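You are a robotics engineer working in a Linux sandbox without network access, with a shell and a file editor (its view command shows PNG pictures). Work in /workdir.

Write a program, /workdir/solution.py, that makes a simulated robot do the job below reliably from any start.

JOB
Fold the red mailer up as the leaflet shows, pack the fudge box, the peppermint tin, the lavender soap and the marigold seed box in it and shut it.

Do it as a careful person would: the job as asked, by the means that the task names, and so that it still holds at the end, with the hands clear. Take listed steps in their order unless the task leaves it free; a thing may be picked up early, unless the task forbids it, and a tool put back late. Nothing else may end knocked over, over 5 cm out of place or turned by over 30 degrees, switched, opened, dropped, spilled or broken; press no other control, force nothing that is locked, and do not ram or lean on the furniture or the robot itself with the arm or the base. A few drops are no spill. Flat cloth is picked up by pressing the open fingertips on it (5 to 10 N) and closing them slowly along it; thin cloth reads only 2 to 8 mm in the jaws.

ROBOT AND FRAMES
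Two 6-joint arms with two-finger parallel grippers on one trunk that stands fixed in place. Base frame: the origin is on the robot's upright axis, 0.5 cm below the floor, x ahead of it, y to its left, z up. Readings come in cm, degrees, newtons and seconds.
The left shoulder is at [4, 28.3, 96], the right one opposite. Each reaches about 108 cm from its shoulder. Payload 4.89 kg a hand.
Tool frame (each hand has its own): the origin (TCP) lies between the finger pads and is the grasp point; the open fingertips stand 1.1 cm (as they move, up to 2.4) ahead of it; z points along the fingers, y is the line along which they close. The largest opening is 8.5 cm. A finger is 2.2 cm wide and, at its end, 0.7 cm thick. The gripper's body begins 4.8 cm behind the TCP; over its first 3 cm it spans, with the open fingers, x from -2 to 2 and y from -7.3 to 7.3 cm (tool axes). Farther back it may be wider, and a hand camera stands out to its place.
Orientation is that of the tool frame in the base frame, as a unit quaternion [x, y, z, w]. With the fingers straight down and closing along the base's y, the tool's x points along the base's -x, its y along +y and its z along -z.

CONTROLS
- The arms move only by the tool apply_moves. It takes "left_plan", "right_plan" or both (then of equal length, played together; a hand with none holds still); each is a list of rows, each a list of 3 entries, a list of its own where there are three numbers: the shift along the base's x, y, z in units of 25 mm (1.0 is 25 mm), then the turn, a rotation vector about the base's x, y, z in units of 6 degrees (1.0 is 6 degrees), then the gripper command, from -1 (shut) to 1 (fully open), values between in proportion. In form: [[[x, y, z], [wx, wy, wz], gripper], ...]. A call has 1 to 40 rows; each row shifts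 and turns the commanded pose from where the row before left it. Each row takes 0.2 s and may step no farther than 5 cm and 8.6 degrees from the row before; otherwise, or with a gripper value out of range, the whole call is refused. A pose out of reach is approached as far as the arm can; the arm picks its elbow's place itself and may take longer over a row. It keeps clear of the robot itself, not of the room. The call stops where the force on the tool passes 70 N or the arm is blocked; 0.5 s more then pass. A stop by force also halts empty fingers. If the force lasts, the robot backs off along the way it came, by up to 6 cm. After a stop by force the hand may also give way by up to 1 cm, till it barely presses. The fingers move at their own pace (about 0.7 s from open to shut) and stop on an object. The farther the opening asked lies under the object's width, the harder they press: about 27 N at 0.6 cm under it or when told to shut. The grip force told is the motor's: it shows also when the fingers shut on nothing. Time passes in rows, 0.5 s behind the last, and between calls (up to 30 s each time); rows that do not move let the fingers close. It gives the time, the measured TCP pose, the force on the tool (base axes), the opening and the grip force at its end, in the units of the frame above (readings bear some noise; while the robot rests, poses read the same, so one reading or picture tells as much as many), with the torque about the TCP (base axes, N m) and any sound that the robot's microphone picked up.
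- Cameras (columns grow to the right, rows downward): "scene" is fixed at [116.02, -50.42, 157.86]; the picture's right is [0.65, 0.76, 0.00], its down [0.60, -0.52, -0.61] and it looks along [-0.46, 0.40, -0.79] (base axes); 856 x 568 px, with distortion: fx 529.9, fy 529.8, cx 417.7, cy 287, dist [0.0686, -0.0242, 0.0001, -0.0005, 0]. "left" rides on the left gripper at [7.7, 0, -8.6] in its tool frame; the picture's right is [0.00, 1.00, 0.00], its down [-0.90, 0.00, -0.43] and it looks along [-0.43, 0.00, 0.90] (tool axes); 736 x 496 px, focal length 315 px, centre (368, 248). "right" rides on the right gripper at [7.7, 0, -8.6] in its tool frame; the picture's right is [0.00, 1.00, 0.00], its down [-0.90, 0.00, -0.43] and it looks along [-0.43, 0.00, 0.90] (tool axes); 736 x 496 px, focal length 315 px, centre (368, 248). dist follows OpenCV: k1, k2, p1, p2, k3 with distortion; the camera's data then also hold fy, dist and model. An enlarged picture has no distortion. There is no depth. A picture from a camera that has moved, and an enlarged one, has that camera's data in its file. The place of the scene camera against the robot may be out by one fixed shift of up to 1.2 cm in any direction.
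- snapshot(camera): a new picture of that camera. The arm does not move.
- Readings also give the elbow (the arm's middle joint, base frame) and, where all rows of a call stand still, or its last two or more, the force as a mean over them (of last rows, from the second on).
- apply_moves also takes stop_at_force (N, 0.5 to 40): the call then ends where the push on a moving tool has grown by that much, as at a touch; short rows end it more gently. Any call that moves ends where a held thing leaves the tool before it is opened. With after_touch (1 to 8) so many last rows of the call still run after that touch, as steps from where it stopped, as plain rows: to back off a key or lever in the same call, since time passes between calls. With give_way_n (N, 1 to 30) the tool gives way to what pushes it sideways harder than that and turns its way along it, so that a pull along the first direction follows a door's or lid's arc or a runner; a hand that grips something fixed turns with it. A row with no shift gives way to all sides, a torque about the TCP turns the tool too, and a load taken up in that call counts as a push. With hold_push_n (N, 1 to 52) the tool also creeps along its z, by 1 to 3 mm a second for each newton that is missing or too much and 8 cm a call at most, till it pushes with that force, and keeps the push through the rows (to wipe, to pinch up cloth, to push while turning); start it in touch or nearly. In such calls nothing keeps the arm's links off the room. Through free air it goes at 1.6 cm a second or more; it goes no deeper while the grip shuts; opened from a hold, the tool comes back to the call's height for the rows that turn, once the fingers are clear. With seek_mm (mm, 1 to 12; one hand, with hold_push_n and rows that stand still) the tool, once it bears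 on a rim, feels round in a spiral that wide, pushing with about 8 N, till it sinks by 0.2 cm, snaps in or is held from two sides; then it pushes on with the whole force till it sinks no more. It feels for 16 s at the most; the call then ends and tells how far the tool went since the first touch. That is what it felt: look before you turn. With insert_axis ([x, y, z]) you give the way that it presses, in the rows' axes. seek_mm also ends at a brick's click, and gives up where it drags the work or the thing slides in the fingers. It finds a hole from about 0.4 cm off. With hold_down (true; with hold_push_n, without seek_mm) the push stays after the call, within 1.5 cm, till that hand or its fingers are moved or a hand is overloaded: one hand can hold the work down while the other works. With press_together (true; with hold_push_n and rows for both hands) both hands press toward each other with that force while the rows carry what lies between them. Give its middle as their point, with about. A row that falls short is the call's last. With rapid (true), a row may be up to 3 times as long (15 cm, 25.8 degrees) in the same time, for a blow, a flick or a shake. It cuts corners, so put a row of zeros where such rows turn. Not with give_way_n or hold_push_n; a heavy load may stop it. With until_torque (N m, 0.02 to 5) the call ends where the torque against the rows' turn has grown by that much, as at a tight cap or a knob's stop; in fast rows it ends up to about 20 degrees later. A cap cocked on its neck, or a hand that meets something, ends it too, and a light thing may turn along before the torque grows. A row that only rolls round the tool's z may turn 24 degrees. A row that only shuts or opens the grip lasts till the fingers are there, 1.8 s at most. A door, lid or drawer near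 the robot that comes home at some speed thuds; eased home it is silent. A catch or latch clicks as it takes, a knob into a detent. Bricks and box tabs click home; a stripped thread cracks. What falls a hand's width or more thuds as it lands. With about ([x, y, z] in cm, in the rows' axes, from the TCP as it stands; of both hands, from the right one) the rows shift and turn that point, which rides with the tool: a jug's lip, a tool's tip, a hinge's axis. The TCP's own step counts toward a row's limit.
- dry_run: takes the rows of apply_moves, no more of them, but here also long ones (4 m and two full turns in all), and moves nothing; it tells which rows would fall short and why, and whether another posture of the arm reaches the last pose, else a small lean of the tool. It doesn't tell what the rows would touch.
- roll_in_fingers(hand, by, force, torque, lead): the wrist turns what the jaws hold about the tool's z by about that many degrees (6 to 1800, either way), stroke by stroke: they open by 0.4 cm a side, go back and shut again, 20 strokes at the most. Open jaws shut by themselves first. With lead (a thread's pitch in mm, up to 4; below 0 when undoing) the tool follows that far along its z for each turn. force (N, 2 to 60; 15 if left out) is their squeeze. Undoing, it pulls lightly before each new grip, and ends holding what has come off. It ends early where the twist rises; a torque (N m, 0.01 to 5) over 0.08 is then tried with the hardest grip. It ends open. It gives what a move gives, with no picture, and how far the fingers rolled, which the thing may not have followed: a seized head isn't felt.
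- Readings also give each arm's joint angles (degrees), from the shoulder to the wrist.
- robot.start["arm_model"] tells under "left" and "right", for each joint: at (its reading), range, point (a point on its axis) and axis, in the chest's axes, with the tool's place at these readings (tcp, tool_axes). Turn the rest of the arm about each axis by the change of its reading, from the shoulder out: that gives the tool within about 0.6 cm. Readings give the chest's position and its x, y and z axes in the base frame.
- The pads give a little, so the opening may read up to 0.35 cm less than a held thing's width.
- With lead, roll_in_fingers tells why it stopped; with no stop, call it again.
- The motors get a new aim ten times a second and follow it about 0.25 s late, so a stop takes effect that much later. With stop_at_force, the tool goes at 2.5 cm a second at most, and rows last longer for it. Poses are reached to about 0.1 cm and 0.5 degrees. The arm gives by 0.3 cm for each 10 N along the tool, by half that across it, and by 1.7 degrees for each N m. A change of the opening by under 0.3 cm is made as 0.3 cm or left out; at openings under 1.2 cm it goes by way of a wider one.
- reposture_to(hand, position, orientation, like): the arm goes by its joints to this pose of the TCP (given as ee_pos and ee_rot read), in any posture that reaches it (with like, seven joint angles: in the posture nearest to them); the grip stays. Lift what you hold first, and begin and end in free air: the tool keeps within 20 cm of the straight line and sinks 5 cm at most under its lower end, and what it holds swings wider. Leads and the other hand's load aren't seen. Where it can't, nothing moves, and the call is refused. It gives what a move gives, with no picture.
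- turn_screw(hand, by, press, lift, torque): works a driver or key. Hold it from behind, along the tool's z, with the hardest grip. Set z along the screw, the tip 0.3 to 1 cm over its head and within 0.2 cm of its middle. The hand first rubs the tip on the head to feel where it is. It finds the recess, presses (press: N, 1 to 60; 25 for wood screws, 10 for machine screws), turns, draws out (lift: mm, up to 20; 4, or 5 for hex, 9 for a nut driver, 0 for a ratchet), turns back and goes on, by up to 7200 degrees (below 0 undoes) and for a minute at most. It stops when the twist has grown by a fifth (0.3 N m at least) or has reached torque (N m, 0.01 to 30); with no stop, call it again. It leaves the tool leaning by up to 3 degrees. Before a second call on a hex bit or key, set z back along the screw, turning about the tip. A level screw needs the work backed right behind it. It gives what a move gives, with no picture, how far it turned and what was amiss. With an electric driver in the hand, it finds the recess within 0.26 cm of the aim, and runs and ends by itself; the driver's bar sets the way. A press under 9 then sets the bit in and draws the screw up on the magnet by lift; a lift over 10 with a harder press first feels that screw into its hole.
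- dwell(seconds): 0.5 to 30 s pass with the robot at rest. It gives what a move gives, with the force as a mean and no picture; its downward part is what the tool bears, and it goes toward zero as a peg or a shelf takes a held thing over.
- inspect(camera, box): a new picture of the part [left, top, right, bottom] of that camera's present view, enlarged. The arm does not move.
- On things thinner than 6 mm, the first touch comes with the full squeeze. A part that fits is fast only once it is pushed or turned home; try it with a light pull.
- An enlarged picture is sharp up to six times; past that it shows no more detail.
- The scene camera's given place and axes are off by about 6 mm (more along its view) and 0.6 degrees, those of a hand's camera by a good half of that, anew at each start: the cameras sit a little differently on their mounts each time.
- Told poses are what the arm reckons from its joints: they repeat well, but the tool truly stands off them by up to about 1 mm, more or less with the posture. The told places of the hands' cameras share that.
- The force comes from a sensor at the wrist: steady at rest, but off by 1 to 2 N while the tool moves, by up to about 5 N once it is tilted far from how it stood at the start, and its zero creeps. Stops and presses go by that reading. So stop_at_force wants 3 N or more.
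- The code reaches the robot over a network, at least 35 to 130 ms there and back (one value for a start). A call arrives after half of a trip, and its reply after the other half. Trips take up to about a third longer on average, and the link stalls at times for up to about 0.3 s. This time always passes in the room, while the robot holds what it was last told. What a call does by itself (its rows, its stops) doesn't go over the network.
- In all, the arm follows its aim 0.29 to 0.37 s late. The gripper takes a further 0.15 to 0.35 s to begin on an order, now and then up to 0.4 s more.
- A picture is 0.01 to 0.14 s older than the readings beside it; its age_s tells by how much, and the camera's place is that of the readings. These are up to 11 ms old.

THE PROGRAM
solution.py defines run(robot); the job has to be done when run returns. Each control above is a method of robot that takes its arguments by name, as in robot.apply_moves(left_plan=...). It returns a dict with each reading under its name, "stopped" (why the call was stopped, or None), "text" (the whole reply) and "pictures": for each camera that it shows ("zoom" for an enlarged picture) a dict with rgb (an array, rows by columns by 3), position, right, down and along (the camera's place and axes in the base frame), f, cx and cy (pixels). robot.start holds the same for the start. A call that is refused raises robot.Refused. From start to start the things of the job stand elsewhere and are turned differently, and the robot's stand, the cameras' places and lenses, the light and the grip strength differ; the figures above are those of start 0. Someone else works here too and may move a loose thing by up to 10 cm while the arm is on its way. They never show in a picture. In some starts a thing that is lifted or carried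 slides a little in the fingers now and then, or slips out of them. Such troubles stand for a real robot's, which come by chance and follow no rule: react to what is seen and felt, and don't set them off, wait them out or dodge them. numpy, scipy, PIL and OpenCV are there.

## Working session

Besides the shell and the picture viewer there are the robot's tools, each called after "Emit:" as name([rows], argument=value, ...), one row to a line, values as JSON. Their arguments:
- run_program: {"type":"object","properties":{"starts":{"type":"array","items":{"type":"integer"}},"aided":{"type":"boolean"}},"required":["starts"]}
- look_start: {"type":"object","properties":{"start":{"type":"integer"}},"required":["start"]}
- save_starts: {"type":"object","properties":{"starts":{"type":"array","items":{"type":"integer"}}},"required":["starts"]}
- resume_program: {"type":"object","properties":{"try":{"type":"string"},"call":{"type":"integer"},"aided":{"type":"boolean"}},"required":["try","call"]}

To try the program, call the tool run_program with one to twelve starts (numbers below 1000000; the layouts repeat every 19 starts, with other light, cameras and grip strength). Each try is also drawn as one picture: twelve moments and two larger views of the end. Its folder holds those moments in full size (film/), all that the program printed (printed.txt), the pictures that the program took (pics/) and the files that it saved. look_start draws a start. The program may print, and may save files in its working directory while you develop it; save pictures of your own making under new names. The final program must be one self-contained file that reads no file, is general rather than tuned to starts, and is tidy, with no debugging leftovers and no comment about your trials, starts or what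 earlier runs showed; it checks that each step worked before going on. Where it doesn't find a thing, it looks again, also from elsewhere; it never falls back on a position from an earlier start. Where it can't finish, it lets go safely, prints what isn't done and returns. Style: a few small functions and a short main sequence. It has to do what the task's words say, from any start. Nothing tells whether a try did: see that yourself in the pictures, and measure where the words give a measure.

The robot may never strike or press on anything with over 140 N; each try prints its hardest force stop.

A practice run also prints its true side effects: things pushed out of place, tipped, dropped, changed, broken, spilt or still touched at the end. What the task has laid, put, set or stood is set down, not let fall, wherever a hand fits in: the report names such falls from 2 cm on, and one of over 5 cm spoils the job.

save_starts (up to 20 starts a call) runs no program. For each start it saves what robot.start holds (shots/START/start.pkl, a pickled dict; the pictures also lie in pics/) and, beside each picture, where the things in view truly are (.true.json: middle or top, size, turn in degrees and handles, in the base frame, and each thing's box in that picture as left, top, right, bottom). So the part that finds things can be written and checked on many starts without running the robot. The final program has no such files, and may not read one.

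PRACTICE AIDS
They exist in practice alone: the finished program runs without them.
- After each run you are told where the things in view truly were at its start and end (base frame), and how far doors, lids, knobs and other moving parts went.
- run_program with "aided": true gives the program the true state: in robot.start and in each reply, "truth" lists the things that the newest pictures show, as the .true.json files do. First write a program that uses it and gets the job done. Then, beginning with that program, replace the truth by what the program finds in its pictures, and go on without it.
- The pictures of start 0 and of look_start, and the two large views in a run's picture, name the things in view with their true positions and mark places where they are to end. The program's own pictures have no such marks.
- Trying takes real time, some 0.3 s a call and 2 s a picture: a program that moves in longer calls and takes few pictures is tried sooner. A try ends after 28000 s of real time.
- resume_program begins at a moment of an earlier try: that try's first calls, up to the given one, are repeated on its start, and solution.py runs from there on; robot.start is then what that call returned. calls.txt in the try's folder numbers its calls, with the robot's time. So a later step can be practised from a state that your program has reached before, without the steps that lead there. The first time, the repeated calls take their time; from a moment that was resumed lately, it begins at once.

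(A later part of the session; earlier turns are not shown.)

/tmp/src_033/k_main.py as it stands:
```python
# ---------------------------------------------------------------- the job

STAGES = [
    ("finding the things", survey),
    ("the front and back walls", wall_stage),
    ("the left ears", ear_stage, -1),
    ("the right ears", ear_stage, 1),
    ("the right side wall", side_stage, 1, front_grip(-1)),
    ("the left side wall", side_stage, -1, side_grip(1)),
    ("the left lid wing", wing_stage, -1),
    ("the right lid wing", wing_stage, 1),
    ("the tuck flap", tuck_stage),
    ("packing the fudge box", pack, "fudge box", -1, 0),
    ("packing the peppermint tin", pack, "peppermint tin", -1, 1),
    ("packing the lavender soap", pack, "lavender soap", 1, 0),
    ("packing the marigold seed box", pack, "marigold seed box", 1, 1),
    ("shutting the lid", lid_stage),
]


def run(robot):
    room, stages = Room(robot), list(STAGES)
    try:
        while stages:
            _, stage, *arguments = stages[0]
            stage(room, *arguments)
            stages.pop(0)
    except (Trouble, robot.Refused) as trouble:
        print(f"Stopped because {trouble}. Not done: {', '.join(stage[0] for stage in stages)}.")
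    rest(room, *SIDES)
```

```bash
cd /workdir && cat src/g_poses.py
```

```text
# ---------------------------------------------------------------- poses on the mailer

def flat_press(point, camera, lean, w):
    """The edges of both open fingertips on the flat card."""
    return tip(point + CARD * Z, tool(camera, lean * camera), w, edge=camera)


def floor_press(s):
    return flat_press(vec(-3.5 * s, 3.5), Y, 25, 6)


def back_press(s):
    return flat_press(vec(5 * s, 10.8), s * X, 25, 5)


def side_press(s):
    return flat_press(vec(17.5 * s, 0), s * X, 25, 7.5)


def front_grip(s):
    return tip(vec(4.2 * s, -HALF_DEPTH, 3.6), tool(s * X, 12 * s * X))


def side_grip(s):
    return tip(vec(9 * s, -3, 3.5), tool(-Y, -15 * Y))


def top_press(s, x=8.85, y=-1.8):
    """The open jaws astride the top edge of a finished side wall."""
    return tip(vec(x * s, y, WALL_TOP + 0.05), tool(-Y, 52 * s * X), 1.4, finger=-s * X)


class Flap(NamedTuple):
    """A panel that is pushed up from below at its free edge, by a hand with this camera side and lean."""
    hinge: np.ndarray
    outward: np.ndarray
    length: float
    camera: np.ndarray
    lean: float

    def point(self, angle, radius):
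        """A point of the underside when the flap stands at an angle."""
        fold = rot(np.cross(self.outward, Z), angle)
        return self.hinge + CARD / 2 * Z + fold @ (radius * self.outward - CARD / 2 * Z)

    def corner(self, point, finger=1, yaw=0.0, roll=0.0, lean=0.0, depth=0.0):
        """The outer corner of one fingertip at a point, or `depth` past it."""
        along = np.cross(Z, self.outward)
        R = rot(along, lean) @ rot(Z, yaw) @ rot(self.outward, roll) @ tool(self.camera)
        return tip(point + 1.35 * finger * along + depth * R[:, 2], R, 1.3, -self.outward, finger * along, 0.7)

    def push(self, angle, depth=2.0):
        """The fingers behind the flap, overlapping it by `depth`."""
        if angle < 90 - self.lean:
            return self.corner(self.point(angle, self.length), lean=self.lean, depth=depth)
        return self.corner(self.point(angle, self.length - depth), lean=self.lean)


def front_flap(s):
    return Flap(vec(3.5 * s, -HALF_DEPTH), -Y, 6.25, -Y, 25)


def back_flap(s):
    return Flap(vec(3.5 * s, HALF_DEPTH), Y, 22.8, -Y, 12)


def side_flap(s):
    return Flap(vec(HALF_WIDTH * s, 0), s * X, 12.82, s * X, 20)


def floor_tilt(s, angle):
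    """Pinching the front wall, with the floor tilted up about the back crease."""
    pose = tip(vec(4.5 * s, -HALF_DEPTH, 3.4), tool(s * X)).swung(vec(0, -HALF_DEPTH, CARD / 2), X, 2 + 0.4 * angle)
    return pose.swung(vec(0, HALF_DEPTH, CARD / 2), -X, angle)


def from_side(s, x, y, z=3.0, turn=0.0):
    """The shut fingertips at a point, coming low from one side."""
    return tip(vec(s * x, y, z), rot(Z, -s * turn) @ tool(-Y, 50 * s * X))


def ear_push(s, end, angle):
    """The fingertips behind the front (end -1) or back (end +1) ear."""
    radius = np.interp(angle, [-58, -30, 15], [6.1, 4.4, 4])
    turn = np.interp(angle, [0, 135], [0, 30]) if end > 0 else 0
    return from_side(s, 9 + radius * cos(angle), end * (5.83 - radius * sin(angle)), 2.6, turn)


def astride_side(s, x, z, w, lean=0.0):
    """The jaws astride a side wall, with the inner fingertip at x and z."""
    return tip(vec(s * x, -0.3, z), tool(-Y, s * lean * X), w, finger=-s * X)


def beside_wing(s, x, y, z=12.3):
    return tip(vec(s * x, y, z), tool(s * X, 55 * s * X), 5.5)


def wing_push(s, angle, back=7.5):
    """The front finger folds a wing while the other one, at y = back, stays behind the lid."""
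    point = vec(s * WING_HINGE, HALF_DEPTH, 12.3) + rot(Z, -s * angle) @ vec(3.7 * s, CARD / 2)
    w = min(back - point[1], 6) if angle > 80 else 5.5
    return tip(point, tool(s * X, 55 * s * X), w, edge=Z, finger=-Y)


def on_lid(angle, radius, lift=0.0):
    """A point on the lid, which stands upright at angle 0 and is shut at 90."""
    return LID_HINGE + rot(X, angle) @ vec(0, lift, radius)


def tuck_pinch(angle):
    crease = on_lid(0, LID_LENGTH) + 2 * X
    return tip(crease + 2 * Z, tool(X)).swung(crease, X, angle)


def lid_cup(lid, tuck):
    """One finger on the tuck flap and one behind the lid, which hold them at these angles."""
    front = on_lid(lid, LID_LENGTH) + rot(X, lid + tuck) @ vec(0, CARD / 2, 3)
    span = on_lid(lid, LID_LENGTH - 3, CARD / 2) - front
    return tip(front, tool(X, min(20, -bearing(span[1:])) * Y), norm(span), finger=-Y)


def lid_press(lid, w=6.5):
    return tip(on_lid(lid, 8, CARD / 2), tool(X, -20 * Y), w, finger=Y)


# ---------------------------------------------------------------- strokes of the working hand

def pry(hand, flap, squeeze):
    """Lift a flat flap by the friction of one fingertip on its edge, and slip the other one under it."""
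    def at_edge(out, z, finger=1, yaw=13, roll=0):
        return flap.corner(flap.point(0, flap.length + out) + z * Z, finger, yaw, roll)

    hand.approach(at_edge(1.2, 6))
    hand.go(at_edge(1, 1))
    lag, force = hand.lag, hand.force
    # Where the flap juts out over the table's edge, nothing is felt and the fingers start lower.
    for depth in (0.25, 0.55, 0.85):
        hand.go(at_edge(0.8, -depth), step=0.4)
        if (hand.force - force)[2] > 1.5:
            break
    flap = flap._replace(hinge=flap.hinge + ((hand.lag - lag)[2] - depth) * Z)
    hand.go(at_edge(0.8, -0.03), at_edge(-0.4, -0.03), step=0.3)
    flap = flap._replace(hinge=flap.hinge + ((hand.lag - lag) @ flap.outward - 0.4) * flap.outward)
    hand.go(at_edge(-squeeze, -0.03), at_edge(-squeeze, 0.62, roll=14.3), step=0.6, turn=5)
    radius = flap.length - squeeze
    under = [flap.corner(flap.point(np.degrees(np.arcsin(z / radius)), radius), -1, -13 * (1 - part), 14.3 * (1 - part),
                         flap.lean * part, 0.55) for z, part in ((1, 0.3), (1.6, 0.7), (2.2, 1))]
    hand.go(at_edge(-squeeze, 0.62, 1, 0, 14.3), at_edge(-squeeze, -0.03, -1, -13, 14.3), *under, step=0.6, turn=5)
    flap = flap._replace(hinge=flap.hinge * [1, 1, 0])
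    hand.go(*(flap.corner(flap.point(angle, radius), lean=flap.lean, depth=0.55)
              for angle in range(10, 46, 5) if radius * sin(angle) > 2.4), step=2.5)
    return flap


def get_under(hand, flap, angle, squeeze=0.3):
    """Bring the fingers under a flap that stands at an angle, and raise it to 45 degrees at least."""
    if angle < 12:
        return pry(hand, flap, squeeze)
    start = np.clip(angle - 18, 12, 55)
    hand.approach(flap.push(start, 0).shifted(2 * flap.outward))
    hand.go(*(flap.push(each, 1) for each in np.linspace(start, max(start, 45), 4)))
    return flap


def fold_front(hand, angle=0):
    """Fold the front wall so far over that it springs back upright."""
    flap = get_under(hand, front_flap(hand.side), angle)
    hand.go(flap.push(55, 1.2), *(flap.push(each, 1.6) for each in (70, 85, 100, 115, 128, 141)), step=1.5)
    hand.bear(flap.push(154, 1.5))
    hand.go(*(flap.push(each, 1.6) for each in (140, 120, 100, 80, 66)), flap.push(55, -5), step=2)


def fold_back(hand, angle=30, peak=157):
    """Fold the back wall, with the lid as its lever, so far over that it springs back upright."""
    flap = get_under(hand, back_flap(hand.side), angle)
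    hand.go(*map(flap.push, range(60, 111, 10)), step=4)
    hand.go(flap.push(120, 5), flap.push(130, 9), flap.push(134, 14), flap.push(136, 17.8), step=3)
    hand.bear(flap.push(peak, 17.8))
    hand.go(flap.push(130, 17), flap.push(115, 9), *map(flap.push, (100, 90, 80, 70)), flap.push(70, -4), step=4)


def fold_ear(hand, end):
    s = hand.side
    gate, behind = from_side(s, 17, 0), ear_push(s, end, -58)
    hand.approach(gate.raised(2))
    hand.go(behind.shifted(4 * s * X), behind)
    hand.go(*(ear_push(s, end, angle) for angle in (-30, -5, 15, 35, 55, 75, 90, 105, 120, 140)), step=1.6)
    hand.wait(4)
    hand.go(*(ear_push(s, end, angle) for angle in (120, 105, 90, 75, 60, 45)), gate.raised(2), step=2)


def right_back(hand):
    """Nudge the back wall by its lid, from behind and from the front, till it stands just short of upright."""
    s, gate = hand.side, from_side(hand.side, 17, 0, 15)
    hand.approach(gate)
    hand.go(from_side(s, 17, 15.5, 15), from_side(s, 7.3, 15.5, 14))
    hand.go(from_side(s, 7.3, 9, 11.7), from_side(s, 7.3, 5.85, 11.7), step=1.5)
    hand.wait(2)
    hand.go(from_side(s, 7.3, 10, 11.7), from_side(s, 17, 10, 15), gate, from_side(s, 7.3, 1.5, 11.7))
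    hand.go(from_side(s, 7.3, 4.85, 11.7), step=0.7)
    hand.go(from_side(s, 7.3, 1.5, 11.7), gate.raised(3))


def raise_side(hand, angle=0):
    """Set a side's foot crease, so that its flap stands slanting."""
    flap = get_under(hand, side_flap(hand.side), angle, 0.22)
    hand.go(flap.push(55, 1), flap.push(65, 1.6), flap.push(75), flap.push(92), step=2)
    hand.wait(2)
    hand.go(*map(flap.push, (75, 60, 45, 35)), flap.push(35, -3), step=3)


def roll_side(hand, radius=11):
    """Push a side upright, roll its inner half down over the ears and squeeze the two halves together."""
    def behind(angle, reach=radius):
        x, z = HALF_WIDTH + 1.2 + reach * cos(angle), max(CARD / 2 + reach * sin(angle), 4.1)
        return astride_side(s, x, z, 4.3, np.interp(angle, [20, 65], [35, 15]))

    s = hand.side
    hand.approach(behind(22, 15))
    hand.go(behind(20, radius + 0.7), *map(behind, (35, 50, 65, 80, 90)), step=2)
    over = ((8.5, 11, 4.3, 15), (6.8, 9.5, 4, 20), (6.5, 8.2, 3.8, 20),
            (6.4, 7, 3.8, 15), (6.4, 5, 3.4, 5), (6.4, 1.5, 3.4, 0))
    if hand.go(*(astride_side(s, x, min(z, radius), w, lean) for x, z, w, lean in over), step=0.5, stop_at_force=30):
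        raise Trouble("the side's inner half caught on something")
    together = ((6.4, 0.6, 3.4), (7.5, 0.6, 2.1), (8.3, 0.85, 1.25), (9, 0.95, 0))
    hand.go(*(astride_side(s, *at) for at in together), step=0.3)
    hand.expect(3, patience=20)
    hand.go(astride_side(s, 7.5, 1.5, 3))
    hand.go(astride_side(s, 7.5, 9, 3))


def seat_tabs(hand, spots=(8.85, 8.6)):
    hand.approach(top_press(hand.side, spots[0], 0).raised(2.5))
    for x in spots:
        pose = top_press(hand.side, x, 0)
        hand.go(pose.raised(1), pose.raised(-1.3), step=0.7)
        hand.go(pose.raised(1), step=0.8)
    hand.go(pose.raised(4))


def fold_wing(hand):
    s = hand.side
    hand.approach(beside_wing(s, 17, 0))
    hand.go(beside_wing(s, 17, 11.5), beside_wing(s, 12, 11.5, 11.4))
    hand.go(*(wing_push(s, angle) for angle in (-15, 0, 20, 45, 70, 90)), step=1.2)
    hand.go(wing_push(s, 110, 7.3), wing_push(s, 125, 6.3), wing_push(s, 155, 5.85), step=0.6)
    hand.wait(3)
    hand.go(wing_push(s, 125, 6.5), wing_push(s, 105, 7.3), wing_push(s, 85), wing_push(s, 60), beside_wing(s, 17, 3),
            step=1.2)


def fold_tuck(hand):
    hand.approach(tuck_pinch(0).backed(5).opened(7))
    hand.go(tuck_pinch(0).opened(7))
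    hand.go(tuck_pinch(0))
    hand.go(*map(tuck_pinch, np.linspace(0, 82, 13)))
    hand.wait(3)
    hand.go(*map(tuck_pinch, np.linspace(82, 48, 7)))
    hand.go(tuck_pinch(48).opened(3))
    hand.go(tuck_pinch(48).opened(3).backed(5))


def close_lid(hand, angle=0):
    """Lower the lid with its tuck flap bent in behind the front wall, and press it home."""
    angle = min(angle, 45)
    hand.approach(lid_cup(angle - 8, 40).raised(5))
    hand.go(lid_cup(angle - 8, 40), lid_cup(angle, 52))
    if hand.go(*(lid_cup(lid, 65) for lid in np.linspace(angle, 50, 6)[1:]), step=0.5, stop_at_force=8):
        raise Trouble("a wing of the lid caught on a wall")
    hand.go(*(lid_cup(51, tuck) for tuck in (75, 85, 95, 105, 115, 122)), step=0.7, turn=4)
    hand.go(lid_cup(61, 120), lid_cup(68, 113), step=0.7, turn=4)
    for lid, w in ((73, 3.9), (75, 4.7), (77, 5.6), (79, 6.5)):  # Opened at once, the jaws would let the lid rise.
        hand.go(lid_press(lid, w), turn=4)
    if hand.go(lid_press(86), step=0.5, stop_at_force=18):
        raise Trouble("the tuck flap caught on the front wall")
    hand.go(lid_press(94), step=0.5)
    hand.wait(3)
    hand.go(lid_press(90).raised(1), step=0.3)
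    hand.go(lid_press(90).raised(10))


class Rehearsal:
    """Stands in for a hand, and notes the poses of strokes without moving."""
    lag = force = np.zeros(3)

    def __init__(self, side, *strokes):
        self.side, self.poses = side, []
        for stroke in strokes:
            stroke(self)

    def go(self, *path, **_):
        self.poses += path

    approach = bear = go

    def wait(self, *_, **__):
        pass

    expect = wait
```

```bash
cd /workdir && cat src/a_geom.py src/b_rig.py src/c_model.py
```

```text
"""Fold the red mailer, pack the four goods in it and shut it.

Lengths are in cm and angles in degrees.  The mailer's frame has its origin on
the table under the middle of its floor, x to its right and y towards its lid.
A side is +1 for right and -1 for left, of the robot as well as of the mailer.
"""
import re
from contextlib import suppress
from functools import partial
from itertools import product
from typing import NamedTuple

import cv2
import numpy as np
from scipy import ndimage
from scipy.optimize import least_squares
from scipy.spatial import cKDTree
from scipy.spatial.transform import Rotation

X, Y, Z = np.eye(3)
SIDES = (1, -1)
NAME = {1: "right", -1: "left"}
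OPEN = 8.5


class Trouble(Exception):
    """A step did not work."""


# ---------------------------------------------------------------- geometry

def vec(x, y, z=0.0):
    return np.array([x, y, z], float)


def norm(v):
    return np.linalg.norm(v, axis=-1)


def cos(angle):
    return np.cos(np.radians(angle))


def sin(angle):
    return np.sin(np.radians(angle))


def heading(angle):
    return vec(cos(angle), sin(angle))


def bearing(v):
    return np.degrees(np.arctan2(v[1], v[0]))


def wrap(angle):
    return (angle + 180) % 360 - 180


def rot(axis, angle=1.0):
    return cv2.Rodrigues(np.radians(angle * axis))[0]


def grid(*axes):
    return np.stack(np.meshgrid(*axes, indexing="ij"), -1).reshape(-1, len(axes)).astype(float)


def shortfall(margin):
    """Cost of the margins that are below zero."""
    return np.minimum(margin, 0) ** 2


class Pose(NamedTuple):
    """Place, orientation and opening of a gripper."""
    p: np.ndarray
    R: np.ndarray
    w: float

    def shifted(self, by):
        return self._replace(p=self.p + by)

    def raised(self, by):
        return self.shifted(by * Z)

    def backed(self, by):
        return self.shifted(-by * self.R[:, 2])

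    def opened(self, w):
        return self._replace(w=w)

    def swung(self, pivot, axis, angle):
        turn = rot(axis, angle)
        return Pose(pivot + turn @ (self.p - pivot), turn @ self.R, self.w)


def stacked(poses):
    """Many poses as one Pose of arrays."""
    return Pose(*(np.array(field, float) for field in zip(*poses)))


class Frame:
    """A frame that lies on the table."""

    def __init__(self, origin, yaw):
        self.origin, self.yaw = np.array(origin, float), yaw

    @property
    def axes(self):
        return rot(Z, self.yaw)

    def outward(self, points):
        return points @ self.axes.T + self.origin

    def inward(self, points):
        return (points - self.origin) @ self.axes

    def world(self, pose):
        return Pose(self.outward(pose.p), self.axes @ pose.R, pose.w)

    def local(self, pose):
        return Pose(self.inward(pose.p), self.axes.T @ pose.R, pose.w)


def tool(camera, lean=vec(0, 0)):
    """Fingers down with the camera on the given side, then the wrist leaned over by `lean`."""
    return rot(np.cross(Z, lean)) @ np.column_stack([camera, np.cross(-Z, camera), -Z])


def tip_ahead(w):
    """How far the fingertips stand ahead of the TCP at an opening."""
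    return np.sqrt(5.75 ** 2 - (w / 2 - 0.57) ** 2) - 3.3


def tip(point, R, w=0.0, edge=vec(0, 0), finger=vec(0, 0), back=0.0):
    """The pose that puts the fingertips at a point.

    `finger` picks the finger and `edge` the edge of its pad that lie in these
    directions; `back` moves the spot from the pad towards the finger's back.
    """
    spot = vec(1.1 * np.sign(edge @ R[:, 0]), (w / 2 + back) * np.sign(finger @ R[:, 1]), tip_ahead(w))
    return Pose(point - R @ spot, R, w)


def subdivide(start, path, step, turn):
    """The path from `start` on, in steps no longer than `step` and `turn`."""
    steps = []
    for end in path:
        shift, twist = end.p - start.p, Rotation.from_matrix(end.R @ start.R.T).as_rotvec(degrees=True)
        count = max(1, int(np.ceil(max(norm(shift) / step, norm(twist) / turn))))
        steps += [Pose(start.p + shift * k / count, rot(twist, k / count) @ start.R, end.w)
                  for k in range(1, count + 1)]
        start = end
    return steps


# ---------------------------------------------------------------- the arms

def arm_base(side):
    return vec(6, -42 * side, 96)


def solve_arm(side, pose):
    """Elbow, forearm's end and both wrist points, and the room left to the arm's limits in cm."""
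    def dot(a, b):
        return (a * b).sum(-1)

    mirror = vec(1, side, 1)
    x, z = pose.R[..., 0] * mirror, pose.R[..., 2] * mirror
    wrist = (pose.p - arm_base(side)) * mirror - 24.2 * z
    pan = np.arctan2(wrist[..., 1], wrist[..., 0]) - np.arcsin(np.minimum(1, 13.4 / norm(wrist[..., :2])))
    out = np.stack([np.cos(pan), np.sin(pan), 0 * pan], -1)
    across = np.cross(Z, out)
    link = np.cross(z, across)
    link /= norm(link)[..., None] + 1e-9
    knuckle = wrist - 10 * link
    span = np.hypot(dot(knuckle, out), knuckle[..., 2])
    bend = np.arccos(np.clip((span ** 2 - 42.5 ** 2 - 39.2 ** 2) / (2 * 42.5 * 39.2), -1, 1))
    lift = (np.arctan2(dot(knuckle, out), knuckle[..., 2])
            - np.arctan2(39.2 * np.sin(bend), 42.5 + 39.2 * np.cos(bend)))
    pitch = np.degrees(lift + bend + np.arctan2(link[..., 2], dot(link, out)))
    swing = np.degrees(np.arcsin(np.clip(dot(z, across), -1, 1)))
    roll = np.degrees(np.arctan2(dot(np.cross(x, link), z), -dot(link, x)))
    elbow = 42.5 * (np.sin(lift)[..., None] * out + np.cos(lift)[..., None] * Z)
    spare = np.min([81.7 - span, span - 15, (268 - pitch) / 3, (pitch + 60) / 3,
                    (80 - abs(swing)) / 3, (172 - abs(roll)) / 3], 0)
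    points = (elbow, knuckle - 12.7 * across, knuckle, wrist)
    return [p * mirror + arm_base(side) for p in points], spare


def trunk_gap(points):
    """How far these points are from the plate that carries the arms, and from the mast on it."""
    return np.minimum(norm(np.maximum(points[..., ::2] - [17, 80], 0)), norm(points[..., :2] - [-7, 0]) - 3)


def arm_balls(side, pose):
    """Centres and radii of balls that cover arm and hand, and the room left to the arm's limits."""
    (elbow, end, knuckle, wrist), spare = solve_arm(side, pose)
    balls = [(elbow + (end - elbow) * part, 5) for part in np.linspace(0, 1, 6)]
    balls += [((end + knuckle) / 2, 4.5), (knuckle, 6), (wrist, 6)]
    w, ahead = pose.w, tip_ahead(pose.w)
    hand = [(0, 0, -17, 4.2), (0, 0, -13, 4.2), (0, 0, -9.5, 4), (8.3, 0, -9.8, 2.2), (5, 0, -10, 1.7),
            (-4.5, 0, -9, 1.9)]
    for k in SIDES:
        hand += [(0, k * (w / 2 + 0.35), ahead - 0.9, 0.9), (0, k * (w / 2 + 1), ahead - 3.2, 1.4),
                 (0, k * (w / 3 + 2.4), -3.5, 1.9), (0, k * (w / 8 + 4.3), -6.2, 2.1)]
    for *place, radius in hand:
        balls.append((pose.p + sum(pose.R[..., k] * np.asarray(place[k])[..., None] for k in range(3)), radius))
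    centres, radii = np.stack([centre for centre, _ in balls], -2), np.array([radius for _, radius in balls])
    return centres, radii, np.minimum(spare, 2 * (trunk_gap(centres) - radii).min(-1))


def hides(side, pose, eye, rays):
    """Which of the rays from an eye run into an arm."""
    centres, radii, _ = arm_balls(side, pose)
    centres = np.vstack([np.linspace(arm_base(side), centres[0], 6) + 7 * side * Y, centres]) - eye
    tangents = np.sqrt(np.maximum(norm(centres) ** 2 - (1.3 * np.r_[[9] * 6, radii]) ** 2, 0))
    return (rays / norm(rays)[..., None] @ centres.T > tangents)[..., norm(centres) > 2.5].any(-1)


def arm_gap(poses):
    """The distance between the two arms."""
    (right, radii, _), (left, _, _) = (arm_balls(side, poses[side]) for side in SIDES)
    return (norm(right[..., None, :] - left[..., None, :, :]) - radii - radii[:, None]).min((-2, -1))


class Rig:
    """Moves both arms and keeps the poses they were last told."""

    def __init__(self, robot):
        self.robot, self.reading, self.clicks, self.load = robot, robot.start, 0, None
        self.aim = {side: self.measured(side) for side in SIDES}

    def read(self, side, what):
        return np.array(self.reading[f"{NAME[side]}_{what}"], float)

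    def measured(self, side):
        return Pose(self.read(side, "ee_pos"), Rotation.from_quat(self.read(side, "ee_rot")).as_matrix(),
                    min(OPEN, float(self.read(side, "gripper_width"))))

    def take(self, reply):
        self.reading = reply
        self.clicks += sum(line.count("click") for line in reply["text"].splitlines() if line.startswith("heard"))
        if reply["stopped"]:
            self.stay()

    def stay(self):
        """After a stop, both arms go on from where they are."""
        self.aim = {side: self.measured(side).opened(self.aim[side].w) for side in SIDES}

    def wait(self, seconds):
        self.take(self.robot.dwell(seconds=seconds))

    def arrived(self, side):
        """Whether a hand is where it was told, but for the give of its arm."""
        return norm(self.measured(side).p - self.aim[side].p) < 2.5 + norm(self.read(side, "ft_force")) / 30

    def row(self, side, pose):
        last, self.aim[side] = self.aim[side], pose
        twist = Rotation.from_matrix(pose.R @ last.R.T).as_rotvec(degrees=True)
        return [((pose.p - last.p) / 2.5).tolist(), (twist / 6).tolist(), float(np.clip(2 * pose.w / OPEN - 1, -1, 1))]

    def move(self, paths, step=3.5, turn=8, **options):
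        """Move the hands along their paths together; tells whether a touch or a lost load ended the move."""
        todo = {side: subdivide(self.aim[side], paths.get(side, [self.aim[side]]), step, turn) for side in SIDES}
        moving = list(paths)
        while count := max(map(len, todo.values())):
            todo = {side: poses + poses[-1:] * (count - len(poses)) for side, poses in todo.items()}
            plans = {f"{NAME[side]}_plan": [self.row(side, pose) for pose in todo[side][:40]] for side in moving}
            self.take(self.robot.apply_moves(**plans, **options))
            stop = self.reading["stopped"]
            if not stop and all(map(self.arrived, moving)):
                todo = {side: poses[40:] for side, poses in todo.items()}
                continue
            self.stay()
            slipped = stop and "left the tool" in stop
            if slipped and not self.load:
                # A card that slides out between the pads ends a call too; both hands then go on as planned.
                done, moving = min(int(re.search(r"row (\d+)", stop)[1]), count - 1), SIDES
                todo = {side: subdivide(self.aim[side], [poses[done]], min(step, 0.7), turn) + poses[done + 1:]
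                        for side, poses in todo.items()}
            elif slipped or stop and "stop_at_force" in options:
                return True
            else:
                raise Trouble(f"an arm was held up: {stop or 'out of reach'}")
        return False


# ---------------------------------------------------------------- the mailer

CARD = 0.3
HALF_DEPTH = 5.65
HALF_WIDTH = 9.33
WALL_TOP = 6.6
LID_HINGE = vec(0, HALF_DEPTH, 6.45)
LID_LENGTH = 10.97
WING_HINGE = 8.17
EARS_BENT_OUT = -33  # The side flaps push a wall's ears back while that wall is folded far over.


def die_cut():
    """Each panel's parent, a point on its crease, the crease's axis and its outline, lying flat."""
    def mirrored(half):
        return half + [(-x, y) for x, y in half[::-1]]

    ear = [(9, 5.88), (9, 11.63), (11.65, 11.45), (14.08, 10.05), (14.08, 6.27), (13.65, 5.88)]
    wing = [(8.2, 12.25), (9.05, 12.42), (9.9, 12.8), (10.7, 13.4), (11.6, 14.28), (12.5, 15.47),
            (13.38, 16.86), (13.38, 20.3), (8.17, 22.15)]
    tuck = [(7.6, 22.92), (7.53, 26.45), (7.36, 27.2), (6.9, 27.85), (6.2, 28.3), (5.4, 28.45)]
    panels = {
        "floor": (None, (0, 0), X, mirrored([(9.33, -5.65), (9.33, 5.65)])),
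        "front": ("floor", (0, -5.65), -X, mirrored([(9.05, -5.65), (9.05, -11.9)])),
        "back": ("floor", (0, 5.65), X, mirrored([(9.05, 5.65), (9.05, 11.95)])),
        "lid": ("back", (0, 11.95), X, mirrored([(8.2, 11.95), (8.17, 22.15), (8.03, 22.92)])),
        "tuck": ("lid", (0, 22.92), X, mirrored(tuck)),
    }
    for s in SIDES:
        for name, parent, crease, outline in (
                ("front ear", "front", 9, [(x, -y) for x, y in ear]),
                ("back ear", "back", 9, ear),
                ("wing", "lid", 8.17, wing),
                ("outer", "floor", 9.33, [(9.33, -5.7), (15.62, -5.7), (15.62, 5.7), (9.33, 5.7)]),
                ("top", ("outer", s), 15.62, [(15.62, -5.3), (16.32, -5.3), (16.32, 5.3), (15.62, 5.3)]),
                ("inner", ("top", s), 16.32, [(16.32, -5.3), (22.15, -4.95), (22.15, 4.95), (16.32, 5.3)])):
            panels[name, s] = (parent, (s * crease, 0), -s * Y, [(s * x, y) for x, y in outline])
    return {name: (parent, vec(*crease, CARD / 2), axis, np.array([vec(x, y, CARD / 2) for x, y in outline]))
            for name, (parent, crease, axis, outline) in panels.items()}


PANELS = die_cut()


def along_outline(outline, step):
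    """Points along a closed outline, and its direction at each."""
    points, directions = [], []
    for a, b in zip(outline, np.roll(outline, -1, 0)):
        count = int(norm(b - a) / step) + 1
        points += [a + (b - a) * (k + 0.5) / count for k in range(count)]
        directions += [(b - a) / norm(b - a)] * count
    return np.array(points), np.array(directions)


class Mailer(Frame):
    """Where the mailer is, and how far each of its creases is folded."""

    def __init__(self, origin, yaw, angles=()):
        super().__init__(origin, yaw)
        self.angles = dict(angles)

    def panels(self, changes=None):
        """Each panel's outline and normal in the base frame."""
        angles = {**self.angles, **(changes or {})}
        placed, panels = {None: (self.axes, self.origin)}, {}
        for name, (parent, crease, axis, outline) in PANELS.items():
            (R, shift), fold = placed[parent], rot(axis, angles.get(name, 0))
            R, shift = placed[name] = R @ fold, shift + R @ (crease - fold @ crease)
            panels[name] = outline @ R.T + shift, R[:, 2]
        return panels

    def cloud(self):
        """Points spread over all the panels."""
        points = []
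        for outline, _ in self.panels().values():
            middle = outline.mean(0)
            points += [along_outline(middle + (outline - middle) * part, 1.2)[0] for part in (1, 0.7, 0.4, 0.1)]
        return np.vstack(points)


FLAT_BLANK = Mailer(vec(0, 0), 0).cloud()
```

```bash
cd /workdir && cat src/f_room.py src/k_main.py; cat my/tr.sh my/lg.sh my/sum.sh
```

```text
# ---------------------------------------------------------------- the room

WORLD = Frame(vec(0, 0), 0)
CAMERAS = ("scene", "left", "right")


class Room:
    """The robot, and what it knows of the table and the things on it."""

    def __init__(self, robot):
        self.rig = Rig(robot)
        self.errors = {camera: np.zeros(6) for camera in CAMERAS}
        self.mailer = self.leaflet = self.table = self.work_spot = None
        self.goods = {}
        self.rests = {side: resting_pose(side, robot.start["pictures"]["scene"]["position"]) for side in SIDES}

    def view(self, camera, reply):
        return View(camera, reply["pictures"][camera], self.errors[camera], self.rig.aim)

    def look(self, *cameras):
        return [self.view(camera, self.rig.robot.snapshot(camera=camera)) for camera in cameras or CAMERAS]

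    def hand(self, side, frame=None):
        return Hand(self, side, frame or self.mailer)

    def table_gap(self, points):
        """How far inside the table's edge these points lie."""
        return read_pixels(self.table.T + 50, points[None] - vec(MAP_X[0], MAP_Y[0]))[0] - 50

    def leaflet_gap(self, points):
        local, slope = self.leaflet.inward(points), on_leaflet([0], [1])[0]
        return norm(local - np.clip(local[..., :1], -21, 21) * X - np.clip(local @ slope, 0, 30)[..., None] * slope)

    def strain(self, side, poses):
        """For each pose, how near it brings the arm to its limits and to the leaflet."""
        centres, radii, spare = arm_balls(side, poses)
        if self.leaflet is None:
            return shortfall(spare - 5)
        return shortfall(spare - 5) + shortfall((self.leaflet_gap(centres) - radii).min(-1) - 4)

    def crowding(self, side, poses, skip=None):
        """For each pose, how near it brings the arm and its load to the other arm and the things."""
        centres, radii, _ = arm_balls(side, poses)
        cost = shortfall(arm_gap({side: poses, -side: self.rig.aim[-side]}) - 3)
        if self.mailer:
            things = [self.mailer] + [good for name, good in self.goods.items() if name != skip]
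            tree = cKDTree(np.vstack([thing.cloud() for thing in things]))
            heights = centres[..., 2] - self.mailer.origin[2]
            gaps = np.minimum(tree.query(centres, distance_upper_bound=9)[0], heights + 1.5)
            cost += shortfall(gaps - radii - 2).sum(-1)
            if self.rig.load:
                cost += 3 * shortfall(tree.query(poses.p)[0] - 6.5) + shortfall(self.table_gap(poses.p) - 5) / 10
        return cost


def unwound(side, pose):
    """A pose as place, lean and the camera's bearing, counted so that the wrist doesn't wind up."""
    back = -pose.R[:, 2]
    lean = heading(bearing(back)) * np.degrees(np.arccos(min(back[2], 1)))
    camera = bearing(rot(np.cross(lean, Z)) @ pose.R[:, 0])
    home = bearing(pose.p - arm_base(side)) + 180 - 12 * side
    return np.r_[pose.p, lean, home + wrap(camera - home)]


def route(room, side, goal):
    """The clearest of several ways through free air to a pose."""
    start, end = unwound(side, room.rig.aim[side]), unwound(side, goal)
    ways, (low, high) = [], sorted([start[2], end[2]])
    heights = [low, high] + [low + rise for rise in (4, 9, 15, 22, 30)]
    for height, detour in product(heights, (0 * X, 15 * X, -15 * X, 15 * Y, -15 * Y)):
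        first, last = start.copy(), end.copy()
        first[2], last[2] = np.maximum([start[2], end[2]], height)
        stops = [start, first, (first + last) / 2 + np.r_[detour, 0, 0, 0, 0], last, end]
        way = [Pose(q[:3], tool(heading(q[6]), q[3:6]), room.rig.aim[side].w if b is first else goal.w)
               for a, b in zip(stops, stops[1:])
               for q in np.linspace(a, b, 1 + int(np.ceil(max(norm((b - a)[:3]) / 3, norm((b - a)[3:]) / 7))))[1:]]
        ways.append(way + [goal])

    def cost(way):
        poses = stacked(way)
        return len(way) + ((room.strain(side, poses) + room.crowding(side, poses)) ** 2).sum()

    return min(ways, key=cost)


class Hand:
    """One hand, with its poses given in some frame."""

    def __init__(self, room, side, frame):
        self.room, self.rig, self.side, self.frame = room, room.rig, side, frame

    @property
    def aim(self):
        return self.frame.local(self.rig.aim[self.side])

    @property
    def measured(self):
        return self.frame.local(self.rig.measured(self.side))

    @property
    def lag(self):
        return self.measured.p - self.aim.p

    @property
    def force(self):
        return self.rig.read(self.side, "ft_force") @ self.frame.axes

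    @property
    def grip(self):
        return self.rig.read(self.side, "grasp_force")

    def holds(self, force=0.5):
        """Whether the jaws press with more than this force; a faint reading is taken several times."""
        readings = [self.grip]
        while len(readings) < 4 and abs(readings[0] - force) < 0.8:
            self.wait(0.5)
            readings.append(self.grip)
        return np.mean(readings) > force

    def go(self, *path, **options):
        return self.rig.move({self.side: [self.frame.world(pose) for pose in path]}, **options)

    def travel(self, goal):
        """Go through free air, where the hand's true pose also puts right any drift of its aim."""
        self.rig.move({self.side: route(self.room, self.side, self.frame.world(goal))})
        self.wait(0.5)
        self.rig.aim[self.side] = self.rig.measured(self.side).opened(goal.w)

    def approach(self, goal):
        """Travel to a pose near the mailer and, unless the other hand has hold of it, look where it is now."""
        for _ in range(3):
            self.travel(goal)
            if self.rig.aim[-self.side].w < CARD or locate(self.room) < 1.5:
                return
        raise Trouble("the mailer does not stay in its place")

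    def wait(self, seconds):
        self.rig.wait(seconds)

    def press(self, pose):
        """Hold the card down at this pose, by the give of the arm."""
        self.approach(pose.raised(4))
        self.go(pose.raised(1.2))
        self.go(pose.raised(-1.3), step=0.7)

    def release(self):
        pose = self.aim
        self.go(pose.raised(1), pose.raised(4).opened(pose.w + 0.6), step=0.8)

    def expect(self, layers, patience=2):
        """Check that, within so many seconds, the jaws close on these layers of card."""
        for _ in range(patience):
            if abs(self.measured.w - layers * CARD - 0.05) < 0.25:
                return
            self.wait(1)
        raise Trouble(f"the jaws read {self.measured.w} cm on {layers} layers of card")

    def pinch(self, pose):
        """Take the front wall or a finished side wall between the pads."""
        layers, opening = (1, 6) if abs(pose.p[0]) < 7 else (3, 3.5)
        self.approach(pose.backed(6).opened(opening))
        self.go(pose.opened(opening), step=2)
        self.go(pose)
        self.expect(layers)
        self.room.mailer.angles["front"] = 90

    def unpinch(self):
        pose = self.aim.opened(3.5)
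        self.go(pose)
        self.go(pose.backed(5))

    def bear(self, pose):
        """Bear down on a wall till it has given way to this pose, and stay there while its crease sets."""
        for _ in range(20):
            way = pose.p - self.measured.p
            self.go(pose.shifted(way * min(1, 2 / norm(way) - 1)))
            self.wait(1)
            if self.measured.p[2] < pose.p[2] + 0.1:
                break
        self.wait(2)


def lookout(side, x, y, camera, lean):
    """A pose high over the table."""
    return Pose(vec(x, -side * y, 114), tool(heading(-side * camera), lean * heading(-side * camera)), OPEN)


def resting_pose(side, eye):
    """The lookout for an idle hand that hides the least of the table from the scene camera."""
    rays = grid(range(35, 100, 4), range(-30, 25, 4), [75]) - eye
    return min((lookout(side, *at) for at in ((52, 44, 105, 15), (38, 46, 120, 15), (60, 56, 95, 20))),
               key=lambda pose: round(hides(side, pose, eye, rays).mean(), 1))


def rest(room, *sides):
    """Send hands to their resting poses, the higher one first."""
    for side in sorted(sides or SIDES, key=lambda side: -room.rig.aim[side].p[2]):
        if norm(room.rig.aim[side].p - room.rests[side].p) > 1:
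            room.hand(side, WORLD).travel(room.rests[side])


def look_around(room):
    """Pictures from one pair of lookouts after another."""
    rest(room)
    yield room.look()
    for at in ((68, 24, 160, 0), (42, 52, 205, 0), (38, 20, 180, -10)):
        for side in SIDES:
            room.hand(side, WORLD).travel(lookout(side, *at))
        yield room.look()


# ---------------------------------------------------------------- the job

def stages():
    """Title, action and, for each crease that is checked after it, the usual and the least angle."""
    walls = {"back": (87, 60), "front": (87, 57)}
    yield "finding the things", survey, {}
    yield "the front wall", front_stage, {"front": (90, 66)}
    yield "the back wall", back_stage, walls
    for s in (-1, 1):
        ears = {("back ear", s): (84, 57), ("front ear", s): (84, 57)}
        yield f"the {NAME[s]} ears", partial(ear_stage, s=s), {**ears, **walls}
    for s in SIDES:
        yield f"raising the {NAME[s]} side", partial(raise_stage, s=s), {("outer", s): (48, 36)}
    for s in SIDES:
        yield f"locking the {NAME[s]} side", partial(roll_stage, s=s), {}
    for s in SIDES:
        yield f"the {NAME[s]} lid wing", partial(wing_stage, s=s), {("wing", s): (87, 66)}
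    yield "the tuck flap", partial(lid_stage, stroke=fold_tuck), {"tuck": (45, 24)}
    for name, s in zip(GOODS, (-1, -1, 1, 1)):
        yield f"packing the {name}", partial(pack, name=name, s=s), {}
    yield "shutting the lid", shut, {"tuck": (90, 0), "lid": (90, 81)}


def let_go(room):
    """Put back what a hand carries, and take the hands off the mailer."""
    if load := room.rig.load:
        set_down(room, load.good, [load.grasp.raised(1.5), load.grasp])
    for hand in sorted((room.hand(side, WORLD) for side in SIDES), key=lambda hand: hand.grip):
        if hand.aim.p[2] < 105:
            pose = hand.measured.opened(min(OPEN, hand.measured.w + 2))
            hand.go(pose)
            with suppress(Trouble):
                hand.go(pose.backed(6), step=2)
    rest(room)


def carry_out(room, action, folds):
    """Do a stage, and do it again if it did not work; gives what was wrong at the last try, if anything."""
    wrong = None
    for _ in range(4):
        try:
            if wrong:
                let_go(room)
                measure(room, {name: room.mailer.angles.get(name, 0) for name in folds})
            action(room)
            rest(room)
            measure(room, {name: usual for name, (usual, _) in folds.items()})
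            if all(room.mailer.angles[name] >= least for name, (_, least) in folds.items()):
                return None
            wrong = "a fold did not stay"
        except (Trouble, room.rig.robot.Refused) as trouble:
            wrong = trouble
    return wrong


def run(robot):
    room, todo = Room(robot), list(stages())
    for done, (_, action, folds) in enumerate(todo):
        if wrong := carry_out(room, action, folds):
            print(f"Stopped because {wrong}. Not done: {', '.join(title for title, _, _ in todo[done:])}.")
            with suppress(Trouble, robot.Refused):
                let_go(room)
            return
# tr.sh RUN START FROM TO
awk -v a=$3 -v b=$4 '$1>=a && $1<=b' /workdir/runs/$(printf %03d $1)_start$2/trace.txt | sed 's/  */ /g; s/\[ /[/g; s/ \]/]/g; s/_stage//; s/hold_at\///; s/approach\/travel/appr/; s/wait\/wait/wait/; s/[lr]\[[-0-9. ]* [34][0-9]\.[0-9]*\] F\[[-0-9 ]*\] w8\.[0-9]* //g; s/^\([0-9]*\) [a-z_\/]*\/\([a-z_]*\/[a-z_]*\) /\1 \2 /'
for d in /workdir/runs/$(printf %03d $1)_start${2:-*}; do echo "== $(basename $d)"; sed 's/  */ /g; s/\[ /[/g; s/_stage//; s/hold_at\///' $d/log.txt; done
for d in /workdir/runs/$(printf %03d $1)_start${2:-*}; do echo "== $(basename $d)"; sed 's/  */ /g; s/\[ /[/g; s/_stage//g; s/hold_at\///; s/stopped in row//; s/the held thing left the tool.*/LEFT/' $d/log.txt | awk '/^#/{st=$1; if (st==last) print; last=st} /MOVED|TROUBLE|PRINT|EXC|END|STOP|inside False/{print st,$0} /heard/&&!/click/{print st,$0}' | sed 's/Not done.*//' | cut -c1-210; done
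```

```bash
cd /workdir && sh my/tr.sh 69 103 648 662 | cut -c1-260; echo; sh my/tr.sh 69 106 800 810 | cut -c1-260; echo; sh my/tr.sh 69 106 875 900 | cut -c1-260; ls runs/069_start103 runs/069_start103/film
```

```text
650 lid/press l[-11.3 -1.7 8.7] F[2 0 1] w1.4 e[0 1 0] -0 
651 lid/press l[-11.3 -1.7 7.2] F[1 1 22] w1.69 g8 e[0 1 0] -0 
652 close_lid/appr l[-11.3 -1.7 7.2] F[1 0 22] w1.69 g9 r[-0. 9.1 25.8] F[1 1 1] w5.72 e[0 1 0] -0 
653 appr/wait l[-11.3 -1.7 7.2] F[1 0 22] w1.69 g9 r[-0. 9.1 25.9] F[1 1 1] w5.72 e[0 1 0] -0 
657 lid/close_lid l[-11.3 -1.8 7.2] F[1 1 22] w1.69 g8 r[0. 6.7 20.4] F[2 1 1] w5.44 e[0 0 0] -0 l=3
658 lid/close_lid l[-11.3 -1.9 7.4] F[2 0 5] w1.44 g2 r[0. -0.2 16.4] F[1 1 4] w5.04 g1 e[0 0 0] -0 l=32 tf=67
659 let_go l[-11.3 -1.9 7.4] F[2 0 5] w1.44 g1 r[0. -0.2 16.3] F[3 1 2] w7.06 e[0 0 0] -0 tf=54
660 let_go l[-11.3 -1.9 7.4] F[2 0 5] w1.44 g1 r[0. 1.7 21.9] F[1 0 1] w7.06 e[0 -1 0] -0 l=15 tf=45
661 let_go l[-11.3 -1.8 7.3] F[2 0 1] w3.46 r[0. 1.7 21.9] F[2 0 1] w7.06 e[0 -1 0] -0 
662 let_go l[-16.1 -1.8 10.7] F[3 0 1] w3.46 r[0. 1.8 21.9] F[1 0 1] w7.06 e[0 -1 0] -0 

800 lid/press l[-11.1 -1.8 7.3] F[1 -2 23] w1.55 g9 e[1 0 1] -0 
801 close_lid/appr l[-11.1 -1.8 7.3] F[1 -3 23] w1.55 g9 r[-0. 8.9 26.] F[-1 0 1] w5.71 e[1 0 1] -0 
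802 appr/wait l[-11.1 -1.8 7.3] F[1 -2 23] w1.55 g9 r[-0. 8.9 26.] F[-1 0 1] w5.71 e[1 0 1] -0 
806 lid/close_lid l[-11.2 -1.8 7.3] F[1 -1 23] w1.55 g9 r[-0. 6.7 20.3] F[-1 1 1] w5.45 e[1 0 1] -0 l=2
807 lid/close_lid l[-11.2 -1.8 7.3] F[1 -1 3] w1.45 g1 r[0. -0.3 16.3] F[-1 -1 3] w5.15 g2 e[1 0 1] -0 l=28 tf=75
808 let_go l[-11.2 -1.8 7.3] F[1 -1 0] w3.43 r[0. -0.3 16.3] F[0 0 3] w5.15 g2 e[1 0 1] -0 llw=93
809 let_go l[-16. -1.8 10.8] F[2 -1 0] w3.43 r[-0. -0.3 16.3] F[1 -1 4] w5.15 g2 e[1 0 1] -0 llw=86
810 let_go l[-16. -1.8 10.8] F[2 -1 0] w3.43 r[-0. -0.3 16.2] F[0 0 2] w7.16 g1 e[1 0 1] -0 tf=62

875 lid/press l[-11.1 -1.8 7.3] F[1 -1 24] w1.52 g10 e[1 -1 1] 0 
876 close_lid/appr l[-11.1 -1.8 7.3] F[1 -1 24] w1.52 g9 r[-0. 5.6 25.4] F[-1 0 1] w5.71 e[1 -1 1] 0 
877 appr/wait l[-11.1 -1.8 7.3] F[1 -1 24] w1.52 g10 r[0. 5.6 25.4] F[-1 0 1] w5.71 e[1 -1 1] 0 
881 lid/close_lid l[-11.1 -1.7 7.3] F[1 -1 24] w1.52 g9 r[0.1 3.4 19.3] F[0 1 0] w5.45 e[0 -1 1] 0 l=16
882 lid/close_lid l[-11.1 -1.7 7.3] F[1 -1 24] w1.52 g10 r[0.1 -2.7 14.2] F[0 1 2] w5.12 g1 e[0 -1 1] 0 llw=89 l=50 tf=58
883 lid/close_lid l[-11.1 -1.7 7.3] F[1 0 24] w1.52 g10 r[0.1 -2.9 13.3] F[0 -4 5] w3.2 g2 e[0 -1 1] 0 bw=89 l=55 tf=116
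884 lid/close_lid l[-11.1 -1.7 7.3] F[1 -1 24] w1.52 g10 r[0.1 -4.5 10.7] F[0 -3 4] w3.7 g3 e[0 -1 1] 0 l=67 rlw=88 tf=108
885 lid/close_lid l[-11.1 -1.7 7.3] F[1 -1 24] w1.52 g10 r[0.1 -4.5 10.5] F[-1 3 3] w3.96 g1 e[0 -1 1] 0 bw=91 l=70 tf=103
886 lid/close_lid l[-11.1 -1.7 7.3] F[1 -1 24] w1.52 g9 r[0.1 -5. 9.9] F[0 0 1] w4.75 e[0 -1 1] 0 l=73
887 lid/close_lid l[-11.1 -1.7 7.3] F[1 -1 25] w1.52 g10 r[0.1 -5.4 9.4] F[0 1 1] w5.64 e[0 -1 1] 0 l=75
888 lid/close_lid l[-11.1 -1.7 7.3] F[1 -1 24] w1.52 g10 r[0.1 -5.8 8.7] F[-1 2 3] w6.57 g2 e[0 -1 1] 0 tf=101
889 lid/close_lid l[-11.1 -1.7 7.3] F[1 -1 24] w1.52 g10 r[0.2 -6. 7.8] F[0 -1 3] w6.57 g1 e[0 -1 1] 0 l=83 tf=96
890 lid/close_lid l[-11.1 -1.7 7.3] F[1 -1 24] w1.52 g9 r[0.1 -6. 6.7] F[0 0 4] w6.57 e[0 -1 1] 0 l=91 tf=88
891 close_lid/wait l[-11.1 -1.7 7.3] F[1 -1 24] w1.52 g10 r[0.1 -6. 6.7] F[0 1 4] w6.57 g1 e[0 -1 1] 0 
892 lid/close_lid l[-11.1 -1.7 7.3] F[1 0 24] w1.52 g10 r[0.1 -6. 8.1] F[-1 0 1] w6.57 e[0 -1 1] 0 
893 lid/close_lid l[-11.1 -1.7 7.3] F[1 0 25] w1.52 g9 r[0.1 -6.1 17.2] F[-1 0 1] w6.57 e[0 -1 1] 0 
894 lid/release l[-11.2 -1.7 10.3] F[2 -1 0] w1.95 r[0.1 -6. 17.2] F[-1 1 1] w6.57 e[0 -1 1] 0 
895 rest/travel l[-11.2 -1.7 10.3] F[1 -1 0] w1.95 e[0 -1 1] 0 
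896 travel/wait l[-11.2 -1.7 10.3] F[2 -1 0] w1.95 e[0 -1 1] 0 
897 rest/travel e[0 -1 1] 0 
898 travel/wait e[0 -1 1] 0 
runs/069_start103:
calls.txt
film
film.png
log.txt
meas_068.pkl
meas_158.pkl
meas_185.pkl
meas_191.pkl
meas_221.pkl
meas_251.pkl
meas_280.pkl
meas_309.pkl
meas_400.pkl
meas_425.pkl
meas_452.pkl
meas_669.pkl
meas_694.pkl
meas_719.pkl
pics
printed.txt
solution.py
state_1.pkl
state_10.pkl
state_11.pkl
state_12.pkl
state_13.pkl
state_14.pkl
state_15.pkl
state_16.pkl
state_2.pkl
state_3.pkl
state_4.pkl
state_5.pkl
state_6.pkl
state_7.pkl
state_8.pkl
state_9.pkl
trace.txt

runs/069_start103/film:
00_0s.png
01_79s.png
02_202s.png
03_403s.png
04_528s.png
05_716s.png
06_819s.png
07_972s.png
08_1161s.png
09_1240s.png
10_1288s.png
11_1350s.png
```

```bash
cd /workdir && sh my/lg.sh 69 103 | tail -45 | cut -c1-220
```

```text
#12 packing the fudge box call 452 t=848
 sight p92 fudge True [26.7 -10.5] 246 e[-2. -0.] -1 ds[-0.2 -0.1 -0.2] tilt0
 loc 496 p95 pack 0.1 n289 e[0 1 0] -0 
 inside True [-3.2 0.3 1.4] 0
#13 packing the peppermint tin call 510 t=951
 sight p97 peppe True [28. 7.] 122 e[1. -0.] -0 ds[-0.5 -0.1 0.1] tilt0
 loc 524 p100 pack 0.0 n275 e[0 1 0] -0 
 inside True [-3.2 0.6 3.4] 0
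#14 packing the lavender soap call 538 t=1008
 sight p102 laven True [98. -12.] 101 e[1. 2.] -0 ds[-0.1 -0.3 -0.2] tilt0
 sight p103 laven True [88.3 -17.2] 198 e[2. -1.] -1 ds[-0.4 -0.1 -0.2] tilt0
 loc 567 p106 pack 0.2 n289 e[-1 0 0] 0 
 inside True [3.1 0.4 1.4] 0
#15 packing the marigold seed box call 579 t=1085
 sight p108 marig True [30.1 19. ] 250 e[-0. -0.] -1 ds[-0.3 -0.1 0.2] tilt0
 loc 632 p111 pack 0.0 n280 e[-1 0 0] 0 
 inside True [3.3 0.6 3.3] 0
#16 shutting the lid call 644 t=1188
 place 13 [54. -7.6] -39
 loc 649 p115 lid/press 0.2 n352 e[0 1 0] -0 
 loc 656 p118 lid/close_lid 0.1 n261 e[0 0 0] -0 
 TROUBLE 658 a wing of the lid caught on a wall ['shut', 'lid', 'close_lid']
 loc 669 p121 measure 0.1 n349 e[0 0 0] -0 l=15
 meas 669 p121 tuck:45 lid:15 | 
#16 shutting the lid call 669 t=1230
 place 13 [53.9 -7.6] -39
 loc 674 p124 lid/press 0.1 n321 e[0 0 0] -1 llw=87
 loc 681 p127 lid/close_lid 0.1 n230 e[0 0 0] -0 llw=85
 TROUBLE 683 a wing of the lid caught on a wall ['shut', 'lid', 'close_lid']
 loc 694 p130 measure 0.1 n350 e[0 0 0] 0 
 meas 694 p130 tuck:45 lid:18 | 
#16 shutting the lid call 694 t=1271
 place 13 [53.9 -7.6] -39
 loc 699 p133 lid/press 0.1 n321 e[0 0 0] -0 llw=87
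 loc 706 p136 lid/close_lid 0.1 n227 e[0 0 0] -0 llw=85
 TROUBLE 708 a wing of the lid caught on a wall ['shut', 'lid', 'close_lid']
 loc 719 p139 measure 0.1 n349 e[0 0 0] 0 
 meas 719 p139 tuck:45 lid:18 | 
#16 shutting the lid call 719 t=1310
 place 13 [53.9 -7.6] -39
 loc 724 p142 lid/press 0.1 n316 e[0 0 0] -0 llw=88
 loc 731 p145 lid/close_lid 0.1 n224 e[0 0 0] -0 llw=85
 TROUBLE 733 a wing of the lid caught on a wall ['shut', 'lid', 'close_lid']
PRINT Stopped because a wing of the lid caught on a wall. Not done: shutting the lid.
END 741 t=1350 bw=91 fw=90 lbe=90 lfe=90 liw=85 llw=85 low=90 lwt=94 l=16 rbe=90 rfe=90 riw=86 rlw=86 row=90 rwt=93 tf=45
```

```bash
cd /workdir && grep -nE '^ *(657|658|683|708)\b' runs/069_start103/calls.txt | cut -c1-400; ls runs/069_start103/pics | grep -E '^11[5-9]|^12[01]' ; cat my/mont.py | head -30; grep -n "STOP\|stopped" runs/069_start103/log.txt | head
```

```text
657:657 1207.9 s apply_moves
658:658 1212.6 s apply_moves
683:683 1254.4 s apply_moves
708:708 1293.9 s apply_moves
import sys
from PIL import Image
out=sys.argv[1]; nc=int(sys.argv[2]); sc=float(sys.argv[3])
ims=[Image.open(f).convert('RGB') for f in sys.argv[4:]]
ims=[im.resize((int(im.width*sc),int(im.height*sc)),Image.LANCZOS) for im in ims]
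w=max(i.width for i in ims);h=max(i.height for i in ims)
W=Image.new('RGB',(w*nc,h*((len(ims)+nc-1)//nc)))
for k,im in enumerate(ims): W.paste(im,((k%nc)*w,(k//nc)*h))
W.save(out)
```

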